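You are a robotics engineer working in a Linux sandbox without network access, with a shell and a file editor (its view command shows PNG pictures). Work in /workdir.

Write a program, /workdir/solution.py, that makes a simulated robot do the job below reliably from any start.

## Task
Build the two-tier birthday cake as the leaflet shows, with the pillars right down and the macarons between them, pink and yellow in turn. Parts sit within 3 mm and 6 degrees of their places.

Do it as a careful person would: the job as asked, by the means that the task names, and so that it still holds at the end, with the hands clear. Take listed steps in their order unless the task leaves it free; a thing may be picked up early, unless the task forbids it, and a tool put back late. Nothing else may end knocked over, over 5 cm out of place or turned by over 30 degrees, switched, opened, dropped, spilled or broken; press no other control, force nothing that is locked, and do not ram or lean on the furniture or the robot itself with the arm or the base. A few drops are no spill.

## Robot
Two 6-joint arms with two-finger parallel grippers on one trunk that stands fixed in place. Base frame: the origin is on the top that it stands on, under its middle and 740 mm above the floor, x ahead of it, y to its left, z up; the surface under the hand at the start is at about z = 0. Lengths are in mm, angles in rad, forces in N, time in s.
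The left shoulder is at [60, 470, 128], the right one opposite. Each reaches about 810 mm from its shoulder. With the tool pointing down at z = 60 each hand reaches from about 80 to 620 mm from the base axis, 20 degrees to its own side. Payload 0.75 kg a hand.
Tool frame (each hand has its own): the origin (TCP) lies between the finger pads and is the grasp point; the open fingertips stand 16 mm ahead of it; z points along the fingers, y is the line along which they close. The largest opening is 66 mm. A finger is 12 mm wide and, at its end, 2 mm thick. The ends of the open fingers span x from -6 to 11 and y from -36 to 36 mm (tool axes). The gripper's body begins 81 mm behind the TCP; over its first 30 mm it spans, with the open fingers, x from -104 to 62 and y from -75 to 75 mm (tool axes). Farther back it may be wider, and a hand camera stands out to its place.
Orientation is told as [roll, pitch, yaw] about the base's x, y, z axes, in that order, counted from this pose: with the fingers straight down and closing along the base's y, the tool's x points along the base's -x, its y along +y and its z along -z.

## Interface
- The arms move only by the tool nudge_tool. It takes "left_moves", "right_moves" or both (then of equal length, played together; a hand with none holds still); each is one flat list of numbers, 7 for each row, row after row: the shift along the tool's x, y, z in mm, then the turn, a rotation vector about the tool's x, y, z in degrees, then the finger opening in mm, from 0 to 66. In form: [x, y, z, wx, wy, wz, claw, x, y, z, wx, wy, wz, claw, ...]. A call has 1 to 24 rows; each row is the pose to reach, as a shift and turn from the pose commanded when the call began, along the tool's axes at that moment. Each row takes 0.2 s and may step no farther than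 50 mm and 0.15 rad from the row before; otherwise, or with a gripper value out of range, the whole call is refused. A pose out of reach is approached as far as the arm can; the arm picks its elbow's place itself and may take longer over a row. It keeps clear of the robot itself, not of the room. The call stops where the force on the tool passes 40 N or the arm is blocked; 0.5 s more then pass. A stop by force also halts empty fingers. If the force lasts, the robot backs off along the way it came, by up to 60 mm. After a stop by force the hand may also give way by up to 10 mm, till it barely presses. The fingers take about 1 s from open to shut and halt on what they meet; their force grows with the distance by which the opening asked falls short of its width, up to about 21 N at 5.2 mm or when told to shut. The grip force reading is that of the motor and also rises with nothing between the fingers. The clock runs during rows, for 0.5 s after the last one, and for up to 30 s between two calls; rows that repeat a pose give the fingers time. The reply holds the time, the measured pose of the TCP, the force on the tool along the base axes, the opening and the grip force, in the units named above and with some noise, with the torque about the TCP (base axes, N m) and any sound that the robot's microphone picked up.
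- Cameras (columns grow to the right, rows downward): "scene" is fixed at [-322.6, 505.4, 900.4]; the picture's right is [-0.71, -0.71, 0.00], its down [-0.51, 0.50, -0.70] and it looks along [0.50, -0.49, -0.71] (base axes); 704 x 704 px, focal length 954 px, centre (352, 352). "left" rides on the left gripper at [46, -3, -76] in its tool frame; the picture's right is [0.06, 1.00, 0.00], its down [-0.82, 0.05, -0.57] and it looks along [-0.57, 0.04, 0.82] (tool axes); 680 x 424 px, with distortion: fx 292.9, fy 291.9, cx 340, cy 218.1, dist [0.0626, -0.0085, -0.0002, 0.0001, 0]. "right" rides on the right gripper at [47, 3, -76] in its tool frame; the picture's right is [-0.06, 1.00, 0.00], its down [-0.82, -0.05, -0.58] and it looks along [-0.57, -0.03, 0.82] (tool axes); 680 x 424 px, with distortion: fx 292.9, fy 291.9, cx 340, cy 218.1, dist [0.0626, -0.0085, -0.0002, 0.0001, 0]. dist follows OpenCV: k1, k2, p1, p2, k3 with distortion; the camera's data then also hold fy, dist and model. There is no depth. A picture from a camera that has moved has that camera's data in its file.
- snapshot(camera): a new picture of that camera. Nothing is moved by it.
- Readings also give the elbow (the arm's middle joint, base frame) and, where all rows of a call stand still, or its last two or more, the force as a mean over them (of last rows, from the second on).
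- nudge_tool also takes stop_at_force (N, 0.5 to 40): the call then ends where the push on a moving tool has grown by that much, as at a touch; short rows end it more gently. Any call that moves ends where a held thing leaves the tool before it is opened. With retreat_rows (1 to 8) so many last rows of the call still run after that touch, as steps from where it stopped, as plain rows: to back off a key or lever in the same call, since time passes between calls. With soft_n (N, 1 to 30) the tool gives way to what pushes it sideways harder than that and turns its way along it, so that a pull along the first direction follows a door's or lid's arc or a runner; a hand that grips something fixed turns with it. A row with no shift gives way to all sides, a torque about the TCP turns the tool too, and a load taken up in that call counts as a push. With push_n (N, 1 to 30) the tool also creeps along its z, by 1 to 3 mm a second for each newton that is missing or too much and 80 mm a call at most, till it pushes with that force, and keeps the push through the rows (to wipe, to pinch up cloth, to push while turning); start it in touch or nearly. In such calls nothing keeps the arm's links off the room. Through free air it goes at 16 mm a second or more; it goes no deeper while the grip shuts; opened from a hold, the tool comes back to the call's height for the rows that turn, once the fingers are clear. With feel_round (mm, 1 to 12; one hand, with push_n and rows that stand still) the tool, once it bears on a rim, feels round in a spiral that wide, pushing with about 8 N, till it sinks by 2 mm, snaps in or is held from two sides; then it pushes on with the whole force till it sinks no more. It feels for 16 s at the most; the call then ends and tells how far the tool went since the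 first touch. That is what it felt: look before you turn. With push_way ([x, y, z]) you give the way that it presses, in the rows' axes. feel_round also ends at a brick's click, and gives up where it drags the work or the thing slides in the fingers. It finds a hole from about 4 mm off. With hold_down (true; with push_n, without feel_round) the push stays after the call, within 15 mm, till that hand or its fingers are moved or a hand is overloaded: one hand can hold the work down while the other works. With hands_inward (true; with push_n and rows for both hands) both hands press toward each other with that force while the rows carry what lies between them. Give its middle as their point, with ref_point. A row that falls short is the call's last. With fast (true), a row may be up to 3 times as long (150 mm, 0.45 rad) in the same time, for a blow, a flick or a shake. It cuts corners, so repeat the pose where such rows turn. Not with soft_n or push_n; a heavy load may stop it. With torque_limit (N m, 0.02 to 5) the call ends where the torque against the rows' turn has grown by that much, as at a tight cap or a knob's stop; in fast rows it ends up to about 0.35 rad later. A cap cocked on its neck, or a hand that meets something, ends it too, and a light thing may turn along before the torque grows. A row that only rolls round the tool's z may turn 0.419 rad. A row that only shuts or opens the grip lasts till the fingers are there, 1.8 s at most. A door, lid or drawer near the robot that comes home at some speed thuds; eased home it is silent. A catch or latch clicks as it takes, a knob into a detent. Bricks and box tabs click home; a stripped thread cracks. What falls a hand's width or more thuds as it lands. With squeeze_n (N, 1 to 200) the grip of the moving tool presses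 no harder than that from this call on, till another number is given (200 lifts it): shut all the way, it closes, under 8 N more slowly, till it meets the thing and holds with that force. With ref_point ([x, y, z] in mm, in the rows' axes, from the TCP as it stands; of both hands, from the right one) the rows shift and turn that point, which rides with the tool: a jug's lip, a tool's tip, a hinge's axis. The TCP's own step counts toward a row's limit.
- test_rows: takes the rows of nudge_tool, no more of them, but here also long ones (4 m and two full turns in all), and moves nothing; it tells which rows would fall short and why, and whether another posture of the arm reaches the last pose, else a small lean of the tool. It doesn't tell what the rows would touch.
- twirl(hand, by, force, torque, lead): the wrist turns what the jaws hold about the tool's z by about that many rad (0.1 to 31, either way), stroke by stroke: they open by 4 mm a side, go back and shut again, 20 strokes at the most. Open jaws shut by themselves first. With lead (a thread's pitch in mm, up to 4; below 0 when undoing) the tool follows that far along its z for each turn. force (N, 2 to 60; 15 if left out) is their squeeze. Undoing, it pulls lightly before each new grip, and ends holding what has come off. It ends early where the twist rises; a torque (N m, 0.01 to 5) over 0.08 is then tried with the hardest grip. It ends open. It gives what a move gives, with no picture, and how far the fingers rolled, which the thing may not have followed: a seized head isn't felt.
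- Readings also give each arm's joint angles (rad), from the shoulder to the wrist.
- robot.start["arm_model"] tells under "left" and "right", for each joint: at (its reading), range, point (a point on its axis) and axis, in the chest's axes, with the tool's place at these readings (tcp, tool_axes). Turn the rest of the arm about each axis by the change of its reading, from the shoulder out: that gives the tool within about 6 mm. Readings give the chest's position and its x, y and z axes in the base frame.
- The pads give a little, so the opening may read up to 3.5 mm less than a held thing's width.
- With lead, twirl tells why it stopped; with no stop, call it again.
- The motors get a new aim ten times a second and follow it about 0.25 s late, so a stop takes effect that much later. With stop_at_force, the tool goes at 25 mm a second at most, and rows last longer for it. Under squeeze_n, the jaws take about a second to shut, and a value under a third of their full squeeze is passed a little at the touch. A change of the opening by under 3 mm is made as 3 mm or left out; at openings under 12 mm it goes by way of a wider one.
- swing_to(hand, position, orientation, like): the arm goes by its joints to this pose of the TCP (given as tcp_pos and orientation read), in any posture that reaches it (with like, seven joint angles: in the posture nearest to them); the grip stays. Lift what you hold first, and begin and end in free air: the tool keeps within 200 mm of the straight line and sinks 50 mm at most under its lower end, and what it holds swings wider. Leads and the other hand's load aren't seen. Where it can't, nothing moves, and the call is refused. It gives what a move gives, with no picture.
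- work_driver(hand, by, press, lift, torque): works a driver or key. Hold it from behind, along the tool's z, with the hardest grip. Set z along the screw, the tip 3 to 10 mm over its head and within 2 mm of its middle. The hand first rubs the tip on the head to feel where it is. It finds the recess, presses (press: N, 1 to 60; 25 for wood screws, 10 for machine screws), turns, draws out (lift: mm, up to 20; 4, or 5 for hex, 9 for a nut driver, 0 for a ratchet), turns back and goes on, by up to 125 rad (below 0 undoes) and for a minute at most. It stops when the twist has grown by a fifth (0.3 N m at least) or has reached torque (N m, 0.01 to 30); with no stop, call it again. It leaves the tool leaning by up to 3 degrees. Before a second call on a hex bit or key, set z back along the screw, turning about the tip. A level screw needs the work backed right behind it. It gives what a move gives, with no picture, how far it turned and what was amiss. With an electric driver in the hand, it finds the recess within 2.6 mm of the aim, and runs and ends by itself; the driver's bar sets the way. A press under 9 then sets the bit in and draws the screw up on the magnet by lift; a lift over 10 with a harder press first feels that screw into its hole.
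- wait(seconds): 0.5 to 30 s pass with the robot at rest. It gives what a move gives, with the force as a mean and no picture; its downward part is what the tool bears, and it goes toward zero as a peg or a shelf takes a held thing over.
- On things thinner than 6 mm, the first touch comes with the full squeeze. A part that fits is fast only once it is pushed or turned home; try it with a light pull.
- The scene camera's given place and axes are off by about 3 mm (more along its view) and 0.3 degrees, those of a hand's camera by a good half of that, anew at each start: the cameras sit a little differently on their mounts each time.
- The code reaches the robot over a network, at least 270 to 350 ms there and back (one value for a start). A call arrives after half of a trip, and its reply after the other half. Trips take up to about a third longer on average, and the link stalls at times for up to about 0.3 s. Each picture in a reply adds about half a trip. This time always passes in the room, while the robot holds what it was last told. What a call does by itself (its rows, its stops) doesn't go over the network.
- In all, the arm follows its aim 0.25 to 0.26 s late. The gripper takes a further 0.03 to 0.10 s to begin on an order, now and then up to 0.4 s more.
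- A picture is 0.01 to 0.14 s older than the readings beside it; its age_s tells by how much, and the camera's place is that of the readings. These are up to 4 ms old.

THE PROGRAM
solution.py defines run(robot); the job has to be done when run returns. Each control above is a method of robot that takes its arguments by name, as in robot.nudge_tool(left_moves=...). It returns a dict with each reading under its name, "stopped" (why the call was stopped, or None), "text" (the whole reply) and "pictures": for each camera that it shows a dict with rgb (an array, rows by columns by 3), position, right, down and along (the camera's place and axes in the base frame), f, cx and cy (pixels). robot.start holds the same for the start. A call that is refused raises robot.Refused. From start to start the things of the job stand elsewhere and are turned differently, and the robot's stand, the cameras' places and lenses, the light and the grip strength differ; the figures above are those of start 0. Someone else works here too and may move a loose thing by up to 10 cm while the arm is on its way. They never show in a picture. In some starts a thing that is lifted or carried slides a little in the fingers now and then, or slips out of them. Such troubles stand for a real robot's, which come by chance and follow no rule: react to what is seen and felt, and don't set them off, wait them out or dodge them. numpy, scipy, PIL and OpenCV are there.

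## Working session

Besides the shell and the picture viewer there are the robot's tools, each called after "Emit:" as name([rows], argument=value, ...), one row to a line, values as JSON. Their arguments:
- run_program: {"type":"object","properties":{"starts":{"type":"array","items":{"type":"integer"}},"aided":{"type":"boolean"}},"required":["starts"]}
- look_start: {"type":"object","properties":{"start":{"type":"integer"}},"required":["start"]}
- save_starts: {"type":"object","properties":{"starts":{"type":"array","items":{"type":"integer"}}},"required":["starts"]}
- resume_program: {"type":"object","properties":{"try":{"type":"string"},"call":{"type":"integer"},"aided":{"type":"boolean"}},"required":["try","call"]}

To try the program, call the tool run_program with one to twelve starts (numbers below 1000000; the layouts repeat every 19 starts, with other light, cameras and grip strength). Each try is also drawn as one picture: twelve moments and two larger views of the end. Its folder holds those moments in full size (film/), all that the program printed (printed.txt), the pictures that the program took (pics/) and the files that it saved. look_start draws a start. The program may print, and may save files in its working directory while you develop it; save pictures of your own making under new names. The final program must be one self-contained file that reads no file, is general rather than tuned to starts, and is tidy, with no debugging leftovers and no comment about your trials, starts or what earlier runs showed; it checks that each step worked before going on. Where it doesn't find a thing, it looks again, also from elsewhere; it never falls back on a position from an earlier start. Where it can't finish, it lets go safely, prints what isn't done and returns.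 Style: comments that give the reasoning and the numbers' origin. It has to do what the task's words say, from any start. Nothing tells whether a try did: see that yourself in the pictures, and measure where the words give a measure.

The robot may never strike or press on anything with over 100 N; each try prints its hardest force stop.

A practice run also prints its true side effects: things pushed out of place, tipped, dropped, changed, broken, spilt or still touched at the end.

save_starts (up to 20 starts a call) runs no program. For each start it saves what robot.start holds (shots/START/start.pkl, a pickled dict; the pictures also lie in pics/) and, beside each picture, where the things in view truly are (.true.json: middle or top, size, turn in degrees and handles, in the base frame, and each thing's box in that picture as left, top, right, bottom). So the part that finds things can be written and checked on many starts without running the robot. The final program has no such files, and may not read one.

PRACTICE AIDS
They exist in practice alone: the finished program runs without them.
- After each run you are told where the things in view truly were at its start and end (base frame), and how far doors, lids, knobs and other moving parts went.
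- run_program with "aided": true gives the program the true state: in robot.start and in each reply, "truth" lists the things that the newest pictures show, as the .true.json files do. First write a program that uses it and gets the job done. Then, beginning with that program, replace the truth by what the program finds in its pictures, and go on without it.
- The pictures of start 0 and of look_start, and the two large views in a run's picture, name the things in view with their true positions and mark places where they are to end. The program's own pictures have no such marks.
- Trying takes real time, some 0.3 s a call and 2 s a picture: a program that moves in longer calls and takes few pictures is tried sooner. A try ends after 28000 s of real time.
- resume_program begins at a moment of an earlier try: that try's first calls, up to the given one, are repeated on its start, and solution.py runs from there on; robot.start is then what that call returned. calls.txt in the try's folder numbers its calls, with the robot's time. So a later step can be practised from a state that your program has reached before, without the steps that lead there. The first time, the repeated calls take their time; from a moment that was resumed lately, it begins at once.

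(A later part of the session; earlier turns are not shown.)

Emit:
run_program(starts=[128,129,130,131,132,133,134,135,136,137,138,139])

```text
start 128: the program ran to its end; ended at 1127 s after 585 calls; force stops 0; side effects: none; picture: runs/078_start128/film.png
truly, at the start (base frame, mm): large blue cake middle [203.0, -37.0, 35.0], turned -95.0 degrees; white cake pillar middle [157.0, 299.0, 59.0], turned -115.0 degrees; white cake pillar middle [138.0, 258.0, 59.0], turned -115.0 degrees; white cake pillar middle [119.0, 217.0, 59.0], turned -115.0 degrees; white cake pillar middle [100.0, 176.0, 59.0], turned -115.0 degrees; pink macaron middle [-1.0, -113.0, 11.0], turned 38.0 degrees; yellow macaron middle [219.0, -240.0, 11.0], turned -93.0 degrees; pink macaron middle [139.0, -298.0, 11.0], turned -95.0 degrees; yellow macaron middle [62.0, -284.0, 11.0], turned 136.0 degrees; small white cake middle [253.0, -330.0, 69.0], turned -114.0 degrees; red candle middle [255.0, 308.0, 45.0], turned -81.0 degrees; red candle middle [261.0, 269.0, 45.0], turned -75.0 degrees; red candle middle [274.0, 189.0, 45.0], turned -81.0 degrees; red candle middle [280.0, 150.0, 45.0], turned -81.0 degrees; gold star topper middle [342.0, 265.0, 6.0], turned -38.0 degrees; cake leaflet middle [479.0, 13.0, 133.0], turned -98.0 degrees
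truly, at the end (base frame, mm): large blue cake middle [203.0, -37.0, 35.0], turned -95.0 degrees; white cake pillar middle [167.0, 6.0, 67.0], turned 39.0 degrees; white cake pillar middle [160.0, -73.0, 67.0], turned 115.0 degrees; white cake pillar middle [239.0, -80.0, 67.0], turned 103.0 degrees; yellow macaron middle [132.0, -32.0, 81.0], turned -38.0 degrees; pink macaron middle [197.0, -107.0, 81.0], turned 52.0 degrees; yellow macaron middle [274.0, -43.0, 81.0], turned 100.0 degrees; small white cake middle [204.0, -37.0, 141.0], turned -95.0 degrees; red candle middle [206.0, -6.0, 186.0], turned 70.0 degrees; red candle middle [234.0, -40.0, 186.0], turned -33.0 degrees; red candle middle [174.0, -34.0, 186.0], turned 159.0 degrees; red candle middle [201.0, -66.0, 186.0], turned -110.0 degrees; gold star topper middle [203.0, -37.0, 203.0], turned 84.0 degrees; steel riser ring middle [253.0, -331.0, 25.0], turned -114.0 degrees; candle block middle [266.0, 227.0, 13.0], turned -81.0 degrees; pillar block middle [129.0, 237.0, 18.0], turned -116.0 degrees
Setback: the top tier is not held well
The cake is built.

start 129: the program ran to its end; ended at 1033 s after 558 calls; force stops 0; side effects: none; picture: runs/078_start129/film.png
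truly, at the start (base frame, mm): large blue cake middle [254.0, -12.0, 35.0], turned -85.0 degrees; white cake pillar middle [174.0, 299.0, 59.0], turned -111.0 degrees; white cake pillar middle [158.0, 257.0, 59.0], turned -111.0 degrees; white cake pillar middle [142.0, 215.0, 59.0], turned -111.0 degrees; white cake pillar middle [126.0, 173.0, 59.0], turned -111.0 degrees; pink macaron middle [279.0, -179.0, 11.0], turned -73.0 degrees; yellow macaron middle [228.0, -241.0, 11.0], turned -82.0 degrees; pink macaron middle [345.0, -386.0, 11.0], turned -121.0 degrees; yellow macaron middle [168.0, -234.0, 11.0], turned -90.0 degrees; small white cake middle [384.0, -281.0, 69.0], turned -78.0 degrees; red candle middle [363.0, 306.0, 45.0], turned -64.0 degrees; red candle middle [380.0, 270.0, 45.0], turned -64.0 degrees; red candle middle [415.0, 198.0, 45.0], turned -64.0 degrees; red candle middle [433.0, 162.0, 45.0], turned -64.0 degrees; gold star topper middle [241.0, 415.0, 6.0], turned -135.0 degrees; candle block middle [398.0, 234.0, 13.0], turned -64.0 degrees
truly, at the end (base frame, mm): large blue cake middle [254.0, -12.0, 35.0], turned -85.0 degrees; white cake pillar middle [297.0, -48.0, 67.0], turned -85.0 degrees; white cake pillar middle [219.0, -55.0, 67.0], turned -85.0 degrees; white cake pillar middle [211.0, 24.0, 67.0], turned -99.0 degrees; pink macaron middle [260.0, -85.0, 81.0], turned -114.0 degrees; yellow macaron middle [182.0, -19.0, 81.0], turned -47.0 degrees; pink macaron middle [248.0, 58.0, 81.0], turned 177.0 degrees; small white cake middle [254.0, -12.0, 141.0], turned -85.0 degrees; red candle middle [251.0, 18.0, 185.0], turned -10.0 degrees; red candle middle [224.0, -15.0, 185.0], turned 95.0 degrees; red candle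 middle [284.0, -10.0, 185.0], turned -54.0 degrees; red candle middle [257.0, -43.0, 185.0], turned -55.0 degrees; gold star topper middle [254.0, -12.0, 203.0], turned 96.0 degrees; steel riser ring middle [384.0, -281.0, 25.0], turned -78.0 degrees; pillar block middle [150.0, 235.0, 18.0], turned -111.0 degrees; candle block middle [396.0, 233.0, 13.0], turned -65.0 degrees
The cake is built.

start 130: the program ran to its end; ended at 1104 s after 583 calls; force stops 0; side effects: none; picture: runs/078_start130/film.png
truly, at the start (base frame, mm): large blue cake middle [239.0, -4.0, 35.0], turned -99.0 degrees; white cake pillar middle [165.0, 316.0, 59.0], turned -63.0 degrees; white cake pillar middle [185.0, 276.0, 59.0], turned -63.0 degrees; white cake pillar middle [206.0, 236.0, 59.0], turned -63.0 degrees; white cake pillar middle [226.0, 196.0, 59.0], turned -63.0 degrees; pink macaron middle [47.0, -162.0, 11.0], turned 37.0 degrees; yellow macaron middle [119.0, -219.0, 11.0], turned -90.0 degrees; pink macaron middle [192.0, -400.0, 11.0], turned -67.0 degrees; yellow macaron middle [183.0, -193.0, 11.0], turned -2.0 degrees; small white cake middle [267.0, -289.0, 69.0], turned -109.0 degrees; red candle middle [300.0, 340.0, 45.0], turned -90.0 degrees; red candle middle [300.0, 300.0, 45.0], turned -90.0 degrees; red candle middle [300.0, 220.0, 45.0], turned -90.0 degrees; red candle middle [300.0, 180.0, 45.0], turned -90.0 degrees; gold star topper middle [367.0, 378.0, 6.0], turned 21.0 degrees; candle block middle [300.0, 260.0, 13.0], turned -90.0 degrees
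truly, at the end (base frame, mm): large blue cake middle [239.0, -4.0, 35.0], turned -99.0 degrees; white cake pillar middle [272.0, -49.0, 67.0], turned -39.0 degrees; pink macaron middle [250.0, 67.0, 81.0], turned 28.0 degrees; yellow macaron middle [309.0, -14.0, 81.0], turned -53.0 degrees; pink macaron middle [229.0, -74.0, 81.0], turned -99.0 degrees; yellow macaron middle [168.0, 6.0, 81.0], turned -25.0 degrees; small white cake middle [239.0, -3.0, 141.0], turned -98.0 degrees; red candle middle [268.0, -8.0, 186.0], turned -68.0 degrees; red candle middle [235.0, -33.0, 186.0], turned 67.0 degrees; red candle middle [243.0, 26.0, 186.0], turned -38.0 degrees; red candle middle [209.0, 1.0, 186.0], turned 127.0 degrees; gold star topper middle [239.0, -4.0, 204.0], turned 82.0 degrees; steel riser ring middle [267.0, -289.0, 25.0], turned -109.0 degrees; candle block middle [301.0, 260.0, 13.0], turned -90.0 degrees; pillar block middle [196.0, 257.0, 18.0], turned -63.0 degrees; lid middle [590.0, -550.0, 93.0], turned -102.0 degrees
Setback: the pink macaron is not where it was
Setback: a pink macaron or its place is not to be seen
The cake is built.

start 131: the program ran to its end; ended at 1000 s after 558 calls; force stops 0; side effects: none; picture: runs/078_start131/film.png
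truly, at the start (base frame, mm): large blue cake middle [311.0, 50.0, 35.0], turned -105.0 degrees; white cake pillar middle [239.0, 370.0, 59.0], turned -64.0 degrees; white cake pillar middle [259.0, 329.0, 59.0], turned -64.0 degrees; white cake pillar middle [278.0, 289.0, 59.0], turned -64.0 degrees; white cake pillar middle [298.0, 248.0, 59.0], turned -64.0 degrees; pink macaron middle [314.0, -134.0, 11.0], turned -107.0 degrees; yellow macaron middle [186.0, -135.0, 11.0], turned -93.0 degrees; pink macaron middle [199.0, -305.0, 11.0], turned -104.0 degrees; yellow macaron middle [367.0, -302.0, 11.0], turned -73.0 degrees; small white cake middle [437.0, -202.0, 69.0], turned -103.0 degrees; red candle middle [400.0, 390.0, 45.0], turned -90.0 degrees; red candle middle [400.0, 350.0, 45.0], turned -90.0 degrees; red candle middle [400.0, 270.0, 45.0], turned -90.0 degrees; red candle middle [400.0, 230.0, 45.0], turned -90.0 degrees; gold star topper middle [315.0, 476.0, 6.0], turned 84.0 degrees; steel riser ring middle [437.0, -202.0, 25.0], turned -103.0 degrees
truly, at the end (base frame, mm): large blue cake middle [311.0, 50.0, 35.0], turned -105.0 degrees; white cake pillar middle [338.0, 2.0, 67.0], turned -75.0 degrees; white cake pillar middle [262.0, 22.0, 67.0], turned -75.0 degrees; pink macaron middle [329.0, 120.0, 81.0], turned -167.0 degrees; yellow macaron middle [242.0, 69.0, 81.0], turned -3.0 degrees; pink macaron middle [292.0, -18.0, 81.0], turned 17.0 degrees; yellow macaron middle [380.0, 32.0, 81.0], turned -133.0 degrees; small white cake middle [310.0, 49.0, 141.0], turned -105.0 degrees; red candle middle [302.0, 20.0, 186.0], turned -105.0 degrees; red candle middle [338.0, 42.0, 186.0], turned 120.0 degrees; red candle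 middle [281.0, 57.0, 186.0], turned -150.0 degrees; red candle middle [317.0, 78.0, 186.0], turned 165.0 degrees; gold star topper middle [309.0, 49.0, 204.0], turned 78.0 degrees; pillar block middle [267.0, 309.0, 18.0], turned -63.0 degrees; candle block middle [401.0, 309.0, 13.0], turned -90.0 degrees; steel riser ring middle [437.0, -202.0, 25.0], turned -103.0 degrees
The cake is built.

start 132: the program ran to its end; ended at 1104 s after 582 calls; force stops 0; side effects: none; picture: runs/078_start132/film.png
truly, at the start (base frame, mm): large blue cake middle [189.0, -10.0, 35.0], turned -85.0 degrees; white cake pillar middle [229.0, 348.0, 59.0], turned -95.0 degrees; white cake pillar middle [225.0, 304.0, 59.0], turned -95.0 degrees; white cake pillar middle [221.0, 259.0, 59.0], turned -95.0 degrees; white cake pillar middle [217.0, 214.0, 59.0], turned -95.0 degrees; pink macaron middle [140.0, -175.0, 11.0], turned -99.0 degrees; yellow macaron middle [59.0, -191.0, 11.0], turned -79.0 degrees; pink macaron middle [238.0, -381.0, 11.0], turned -60.0 degrees; yellow macaron middle [134.0, -245.0, 11.0], turned -97.0 degrees; small white cake middle [257.0, -250.0, 69.0], turned -93.0 degrees; red candle middle [310.0, 356.0, 45.0], turned -90.0 degrees; red candle middle [310.0, 316.0, 45.0], turned -90.0 degrees; red candle middle [310.0, 236.0, 45.0], turned -90.0 degrees; red candle middle [310.0, 196.0, 45.0], turned -90.0 degrees; gold star topper middle [94.0, 310.0, 6.0], turned -118.0 degrees; cake leaflet middle [494.0, 95.0, 133.0], turned -93.0 degrees
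truly, at the end (base frame, mm): large blue cake middle [189.0, -10.0, 35.0], turned -85.0 degrees; white cake pillar middle [232.0, -46.0, 67.0], turned -115.0 degrees; white cake pillar middle [153.0, -53.0, 67.0], turned -130.0 degrees; white cake pillar middle [146.0, 26.0, 67.0], turned -31.0 degrees; pink macaron middle [196.0, -82.0, 81.0], turned -153.0 degrees; yellow macaron middle [117.0, -16.0, 81.0], turned -74.0 degrees; pink macaron middle [183.0, 61.0, 81.0], turned -99.0 degrees; yellow macaron middle [261.0, -4.0, 81.0], turned -17.0 degrees; small white cake middle [190.0, -11.0, 141.0], turned -85.0 degrees; red candle middle [187.0, 20.0, 186.0], turned 5.0 degrees; red candle middle [192.0, -41.0, 186.0], turned 169.0 degrees; red candle middle [160.0, -13.0, 186.0], turned 139.0 degrees; red candle middle [220.0, -8.0, 186.0], turned 20.0 degrees; gold star topper middle [189.0, -11.0, 204.0], turned 93.0 degrees; pillar block middle [221.0, 282.0, 18.0], turned -95.0 degrees; steel riser ring middle [257.0, -250.0, 25.0], turned -93.0 degrees
The cake is built.

start 133: the program ran to its end; ended at 922 s after 522 calls; force stops 0; side effects: none; picture: runs/078_start133/film.png
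truly, at the start (base frame, mm): large blue cake middle [265.0, -46.0, 35.0], turned -90.0 degrees; white cake pillar middle [96.0, 230.0, 59.0], turned -125.0 degrees; white cake pillar middle [70.0, 193.0, 59.0], turned -125.0 degrees; white cake pillar middle [44.0, 156.0, 59.0], turned -125.0 degrees; white cake pillar middle [18.0, 119.0, 59.0], turned -125.0 degrees; pink macaron middle [67.0, -107.0, 11.0], turned -16.0 degrees; yellow macaron middle [204.0, -205.0, 11.0], turned -86.0 degrees; pink macaron middle [261.0, -478.0, 11.0], turned -76.0 degrees; yellow macaron middle [214.0, -386.0, 11.0], turned 76.0 degrees; small white cake middle [299.0, -274.0, 69.0], turned -106.0 degrees; red candle middle [327.0, 275.0, 45.0], turned -64.0 degrees; red candle middle [345.0, 239.0, 45.0], turned -64.0 degrees; red candle middle [380.0, 167.0, 45.0], turned -64.0 degrees; red candle middle [398.0, 131.0, 45.0], turned -64.0 degrees; gold star topper middle [211.0, 407.0, 6.0], turned 178.0 degrees; steel riser ring middle [299.0, -274.0, 25.0], turned -106.0 degrees
truly, at the end (base frame, mm): large blue cake middle [265.0, -46.0, 35.0], turned -90.0 degrees; white cake pillar middle [304.0, -86.0, 67.0], turned -45.0 degrees; white cake pillar middle [225.0, -86.0, 67.0], turned -60.0 degrees; pink macaron middle [264.0, 27.0, 81.0], turned -105.0 degrees; pink macaron middle [264.0, -118.0, 81.0], turned -76.0 degrees; yellow macaron middle [194.0, -46.0, 81.0], turned -180.0 degrees; small white cake middle [265.0, -46.0, 141.0], turned -90.0 degrees; red candle middle [265.0, -16.0, 186.0], turned 15.0 degrees; red candle middle [295.0, -46.0, 186.0], turned -30.0 degrees; red candle middle [234.0, -47.0, 187.0], turned 1.0 degrees; red candle middle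 [265.0, -77.0, 187.0], turned -60.0 degrees; gold star topper middle [265.0, -47.0, 204.0], turned 91.0 degrees; steel riser ring middle [299.0, -274.0, 25.0], turned -106.0 degrees; candle block middle [362.0, 203.0, 13.0], turned -64.0 degrees; pillar block middle [56.0, 174.0, 18.0], turned -125.0 degrees; side plate middle [540.0, 480.0, 10.0], turned -90.0 degrees
The cake is built.

start 134: the program ran to its end; ended at 975 s after 529 calls; force stops 0; side effects: none; picture: runs/078_start134/film.png
truly, at the start (base frame, mm): large blue cake middle [299.0, 59.0, 35.0], turned -92.0 degrees; white cake pillar middle [221.0, 380.0, 59.0], turned -100.0 degrees; white cake pillar middle [213.0, 336.0, 59.0], turned -100.0 degrees; white cake pillar middle [205.0, 291.0, 59.0], turned -100.0 degrees; white cake pillar middle [197.0, 247.0, 59.0], turned -100.0 degrees; pink macaron middle [351.0, -106.0, 11.0], turned -82.0 degrees; yellow macaron middle [178.0, -178.0, 11.0], turned -75.0 degrees; pink macaron middle [144.0, -273.0, 11.0], turned -129.0 degrees; yellow macaron middle [207.0, -266.0, 11.0], turned -84.0 degrees; small white cake middle [356.0, -193.0, 69.0], turned -102.0 degrees; red candle middle [337.0, 411.0, 45.0], turned -69.0 degrees; red candle middle [352.0, 373.0, 45.0], turned -69.0 degrees; red candle middle [380.0, 298.0, 45.0], turned -69.0 degrees; red candle middle [394.0, 261.0, 45.0], turned -69.0 degrees; gold star topper middle [440.0, 256.0, 6.0], turned -166.0 degrees; steel riser ring middle [356.0, -193.0, 25.0], turned -102.0 degrees
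truly, at the end (base frame, mm): large blue cake middle [299.0, 59.0, 35.0], turned -92.0 degrees; white cake pillar middle [258.0, 21.0, 67.0], turned -123.0 degrees; white cake pillar middle [261.0, 100.0, 67.0], turned -107.0 degrees; pink macaron middle [295.0, -12.0, 81.0], turned 89.0 degrees; yellow macaron middle [228.0, 61.0, 81.0], turned 167.0 degrees; small white cake middle [299.0, 58.0, 141.0], turned -92.0 degrees; red candle middle [301.0, 89.0, 186.0], turned -17.0 degrees; red candle middle [269.0, 60.0, 186.0], turned 72.0 degrees; red candle middle [298.0, 28.0, 186.0], turned 97.0 degrees; red candle middle [329.0, 57.0, 186.0], turned -31.0 degrees; gold star topper middle [299.0, 58.0, 204.0], turned 89.0 degrees; pillar block middle [207.0, 314.0, 18.0], turned -100.0 degrees; candle block middle [364.0, 334.0, 13.0], turned -70.0 degrees; steel riser ring middle [356.0, -193.0, 25.0], turned -102.0 degrees
The cake is built.

start 135: the program ran to its end; ended at 984 s after 533 calls; force stops 0; side effects: none; picture: runs/078_start135/film.png
truly, at the start (base frame, mm): large blue cake middle [292.0, -92.0, 35.0], turned 86.0 degrees; white cake pillar middle [302.0, 218.0, 59.0], turned -84.0 degrees; white cake pillar middle [307.0, 174.0, 59.0], turned -84.0 degrees; white cake pillar middle [312.0, 129.0, 59.0], turned -84.0 degrees; white cake pillar middle [317.0, 84.0, 59.0], turned -84.0 degrees; pink macaron middle [260.0, -258.0, 11.0], turned -117.0 degrees; yellow macaron middle [357.0, -297.0, 11.0], turned -61.0 degrees; pink macaron middle [197.0, -382.0, 11.0], turned -125.0 degrees; yellow macaron middle [281.0, -448.0, 11.0], turned -112.0 degrees; small white cake middle [380.0, -386.0, 69.0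], turned -110.0 degrees; red candle middle [398.0, 249.0, 45.0], turned -86.0 degrees; red candle middle [401.0, 209.0, 45.0], turned -86.0 degrees; red candle middle [406.0, 129.0, 45.0], turned -86.0 degrees; red candle middle [409.0, 89.0, 45.0], turned -86.0 degrees; gold star topper middle [491.0, -70.0, 6.0], turned 39.0 degrees; pillar block middle [309.0, 151.0, 18.0], turned -84.0 degrees
truly, at the end (base frame, mm): large blue cake middle [292.0, -92.0, 35.0], turned 86.0 degrees; white cake pillar middle [250.0, -129.0, 67.0], turned -85.0 degrees; yellow macaron middle [220.0, -86.0, 81.0], turned 8.0 degrees; pink macaron middle [286.0, -163.0, 81.0], turned 80.0 degrees; small white cake middle [292.0, -92.0, 141.0], turned -95.0 degrees; red candle middle [322.0, -95.0, 186.0], turned -79.0 degrees; red candle middle [295.0, -62.0, 186.0], turned -34.0 degrees; red candle middle [262.0, -90.0, 186.0], turned -35.0 degrees; red candle middle [289.0, -122.0, 186.0], turned -110.0 degrees; gold star topper middle [292.0, -92.0, 204.0], turned 86.0 degrees; steel riser ring middle [380.0, -386.0, 25.0], turned -110.0 degrees; pillar block middle [308.0, 151.0, 18.0], turned -84.0 degrees; candle block middle [403.0, 169.0, 13.0], turned -86.0 degrees
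Setback: the top tier is not to be seen in the fingers
The cake is built.

start 136: the program ran to its end; ended at 987 s after 548 calls; force stops 0; side effects: none; picture: runs/078_start136/film.png
truly, at the start (base frame, mm): large blue cake middle [328.0, 19.0, 35.0], turned -87.0 degrees; white cake pillar middle [191.0, 356.0, 59.0], turned -99.0 degrees; white cake pillar middle [184.0, 312.0, 59.0], turned -99.0 degrees; white cake pillar middle [176.0, 267.0, 59.0], turned -99.0 degrees; white cake pillar middle [169.0, 223.0, 59.0], turned -99.0 degrees; pink macaron middle [94.0, -97.0, 11.0], turned -152.0 degrees; yellow macaron middle [136.0, -255.0, 11.0], turned -123.0 degrees; pink macaron middle [268.0, -364.0, 11.0], turned -86.0 degrees; yellow macaron middle [210.0, -200.0, 11.0], turned -115.0 degrees; small white cake middle [315.0, -212.0, 69.0], turned -92.0 degrees; red candle middle [290.0, 344.0, 45.0], turned -90.0 degrees; red candle middle [291.0, 304.0, 45.0], turned -90.0 degrees; red candle middle [291.0, 224.0, 45.0], turned -90.0 degrees; red candle middle [291.0, 184.0, 45.0], turned -90.0 degrees; gold star topper middle [433.0, 282.0, 6.0], turned -87.0 degrees; steel riser ring middle [315.0, -212.0, 25.0], turned -92.0 degrees
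truly, at the end (base frame, mm): large blue cake middle [328.0, 19.0, 35.0], turned -87.0 degrees; white cake pillar middle [290.0, -23.0, 67.0], turned -102.0 degrees; white cake pillar middle [365.0, 60.0, 67.0], turned -27.0 degrees; white cake pillar middle [286.0, 57.0, 67.0], turned -29.0 degrees; pink macaron middle [324.0, 90.0, 81.0], turned -146.0 degrees; yellow macaron middle [257.0, 17.0, 81.0], turned -104.0 degrees; yellow macaron middle [400.0, 23.0, 81.0], turned -38.0 degrees; small white cake middle [327.0, 19.0, 141.0], turned -87.0 degrees; red candle middle [357.0, 20.0, 186.0], turned -57.0 degrees; red candle middle [325.0, 49.0, 186.0], turned 3.0 degrees; red candle middle [297.0, 18.0, 186.0], turned 138.0 degrees; red candle middle [328.0, -11.0, 186.0], turned -27.0 degrees; gold star topper middle [327.0, 19.0, 204.0], turned 94.0 degrees; pillar block middle [180.0, 289.0, 18.0], turned -99.0 degrees; candle block middle [290.0, 263.0, 13.0], turned -90.0 degrees; steel riser ring middle [315.0, -212.0, 25.0], turned -92.0 degrees
The cake is built.

start 137: the program ran to its end; ended at 926 s after 533 calls; force stops 0; side effects: none; picture: runs/078_start137/film.png
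truly, at the start (base frame, mm): large blue cake middle [368.0, 6.0, 35.0], turned -96.0 degrees; white cake pillar middle [318.0, 321.0, 59.0], turned -85.0 degrees; white cake pillar middle [322.0, 276.0, 59.0], turned -85.0 degrees; white cake pillar middle [325.0, 232.0, 59.0], turned -85.0 degrees; white cake pillar middle [329.0, 187.0, 59.0], turned -85.0 degrees; pink macaron middle [137.0, -96.0, 11.0], turned -107.0 degrees; yellow macaron middle [203.0, -185.0, 11.0], turned -84.0 degrees; pink macaron middle [381.0, -388.0, 11.0], turned 115.0 degrees; yellow macaron middle [270.0, -257.0, 11.0], turned -82.0 degrees; small white cake middle [370.0, -272.0, 69.0], turned -71.0 degrees; red candle middle [422.0, 332.0, 45.0], turned -82.0 degrees; red candle middle [428.0, 293.0, 45.0], turned -82.0 degrees; red candle middle [439.0, 213.0, 45.0], turned -82.0 degrees; red candle middle [445.0, 174.0, 45.0], turned -82.0 degrees; gold star topper middle [304.0, 435.0, 6.0], turned -116.0 degrees; pillar block middle [324.0, 254.0, 18.0], turned -85.0 degrees
truly, at the end (base frame, mm): large blue cake middle [368.0, 6.0, 35.0], turned -96.0 degrees; white cake pillar middle [403.0, -37.0, 67.0], turned -65.0 degrees; white cake pillar middle [325.0, -29.0, 67.0], turned -81.0 degrees; white cake pillar middle [332.0, 50.0, 67.0], turned -156.0 degrees; yellow macaron middle [440.0, -2.0, 81.0], turned -135.0 degrees; pink macaron middle [360.0, -67.0, 81.0], turned 27.0 degrees; yellow macaron middle [297.0, 13.0, 81.0], turned -72.0 degrees; small white cake middle [367.0, 6.0, 141.0], turned -96.0 degrees; red candle middle [397.0, 3.0, 186.0], turned -80.0 degrees; red candle middle [364.0, -24.0, 186.0], turned -22.0 degrees; red candle middle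 [370.0, 36.0, 186.0], turned -35.0 degrees; red candle middle [337.0, 9.0, 186.0], turned -126.0 degrees; gold star topper middle [367.0, 7.0, 204.0], turned 86.0 degrees; steel riser ring middle [370.0, -272.0, 25.0], turned -71.0 degrees; pillar block middle [324.0, 254.0, 18.0], turned -85.0 degrees; candle block middle [434.0, 254.0, 13.0], turned -81.0 degrees
The cake is built.

start 138: the program ran to its end; ended at 1204 s after 596 calls; force stops 0; side effects: none; picture: runs/078_start138/film.png
truly, at the start (base frame, mm): large blue cake middle [223.0, 12.0, 35.0], turned -90.0 degrees; white cake pillar middle [133.0, 321.0, 59.0], turned -60.0 degrees; white cake pillar middle [156.0, 282.0, 59.0], turned -60.0 degrees; white cake pillar middle [179.0, 243.0, 59.0], turned -60.0 degrees; white cake pillar middle [202.0, 204.0, 59.0], turned -60.0 degrees; pink macaron middle [119.0, -168.0, 11.0], turned -81.0 degrees; yellow macaron middle [236.0, -153.0, 11.0], turned 92.0 degrees; pink macaron middle [61.0, -297.0, 11.0], turned -10.0 degrees; yellow macaron middle [289.0, -360.0, 11.0], turned -66.0 degrees; small white cake middle [277.0, -246.0, 69.0], turned -93.0 degrees; red candle middle [283.0, 365.0, 45.0], turned -85.0 degrees; red candle middle [286.0, 326.0, 45.0], turned -85.0 degrees; red candle middle [293.0, 246.0, 45.0], turned -85.0 degrees; red candle middle [297.0, 206.0, 45.0], turned -85.0 degrees; gold star topper middle [393.0, 118.0, 6.0], turned -39.0 degrees; cake leaflet middle [544.0, -50.0, 133.0], turned -89.0 degrees
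truly, at the end (base frame, mm): large blue cake middle [223.0, 12.0, 35.0], turned -90.0 degrees; white cake pillar middle [183.0, -28.0, 67.0], turned 105.0 degrees; white cake pillar middle [262.0, -28.0, 67.0], turned 121.0 degrees; yellow macaron middle [149.0, 12.0, 81.0], turned 150.0 degrees; pink macaron middle [223.0, -60.0, 81.0], turned 124.0 degrees; yellow macaron middle [295.0, 12.0, 81.0], turned -66.0 degrees; small white cake middle [223.0, 12.0, 141.0], turned -89.0 degrees; red candle middle [223.0, -19.0, 186.0], turned 91.0 degrees; red candle middle [222.0, 42.0, 186.0], turned 1.0 degrees; red candle middle [192.0, 11.0, 186.0], turned 136.0 degrees; red candle middle [252.0, 12.0, 186.0], turned 16.0 degrees; gold star topper middle [222.0, 12.0, 204.0], turned 91.0 degrees; candle block middle [290.0, 286.0, 13.0], turned -85.0 degrees; steel riser ring middle [277.0, -246.0, 25.0], turned -93.0 degrees; pillar block middle [167.0, 263.0, 18.0], turned -60.0 degrees; side plate middle [540.0, 530.0, 10.0], turned -90.0 degrees
The cake is built.

start 139: the program ran to its end; ended at 1013 s after 572 calls; force stops 0; side effects: none; picture: runs/078_start139/film.png
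truly, at the start (base frame, mm): large blue cake middle [364.0, -35.0, 35.0], turned -86.0 degrees; white cake pillar middle [331.0, 317.0, 59.0], turned -101.0 degrees; white cake pillar middle [323.0, 272.0, 59.0], turned -101.0 degrees; white cake pillar middle [314.0, 228.0, 59.0], turned -101.0 degrees; white cake pillar middle [306.0, 184.0, 59.0], turned -101.0 degrees; pink macaron middle [164.0, -135.0, 11.0], turned -165.0 degrees; yellow macaron middle [301.0, -239.0, 11.0], turned -99.0 degrees; pink macaron middle [303.0, -451.0, 11.0], turned -94.0 degrees; yellow macaron middle [172.0, -341.0, 11.0], turned -64.0 degrees; small white cake middle [384.0, -292.0, 69.0], turned -96.0 degrees; red candle middle [432.0, 297.0, 45.0], turned -82.0 degrees; red candle middle [438.0, 257.0, 45.0], turned -82.0 degrees; red candle middle [450.0, 178.0, 45.0], turned -82.0 degrees; red candle middle [455.0, 139.0, 45.0], turned -82.0 degrees; gold star topper middle [230.0, 171.0, 6.0], turned -5.0 degrees; steel riser ring middle [384.0, -292.0, 25.0], turned -96.0 degrees
truly, at the end (base frame, mm): large blue cake middle [364.0, -35.0, 35.0], turned -86.0 degrees; white cake pillar middle [406.0, -71.0, 67.0], turned -86.0 degrees; white cake pillar middle [321.0, 2.0, 67.0], turned -143.0 degrees; white cake pillar middle [327.0, -77.0, 67.0], turned 109.0 degrees; yellow macaron middle [293.0, -39.0, 81.0], turned -64.0 degrees; pink macaron middle [370.0, -106.0, 81.0], turned -90.0 degrees; small white cake middle [364.0, -36.0, 141.0], turned -86.0 degrees; red candle middle [393.0, -34.0, 186.0], turned -70.0 degrees; red candle middle [362.0, -6.0, 186.0], turned -26.0 degrees; red candle middle [334.0, -38.0, 186.0], turned -116.0 degrees; red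 candle middle [367.0, -66.0, 186.0], turned -82.0 degrees; gold star topper middle [364.0, -36.0, 204.0], turned 95.0 degrees; pillar block middle [318.0, 251.0, 18.0], turned -100.0 degrees; steel riser ring middle [384.0, -292.0, 25.0], turned -96.0 degrees; candle block middle [443.0, 218.0, 13.0], turned -82.0 degrees
The cake is built.
```

```bash
cd /workdir && ls runs/078_start128 runs/078_start128/film | head -40; tail -3 runs/078_start128/calls.txt | cut -c1-200
```

```text
runs/078_start128:
calls.txt
film
film.png
pics
printed.txt
solution.py

runs/078_start128/film:
00_0s.png
01_40s.png
02_78s.png
03_145s.png
04_211s.png
05_265s.png
06_372s.png
07_466s.png
08_644s.png
09_890s.png
10_991s.png
11_1127s.png
583 1118.9 s snapshot
584 1123.3 s nudge_tool
585 1126.5 s nudge_tool
```

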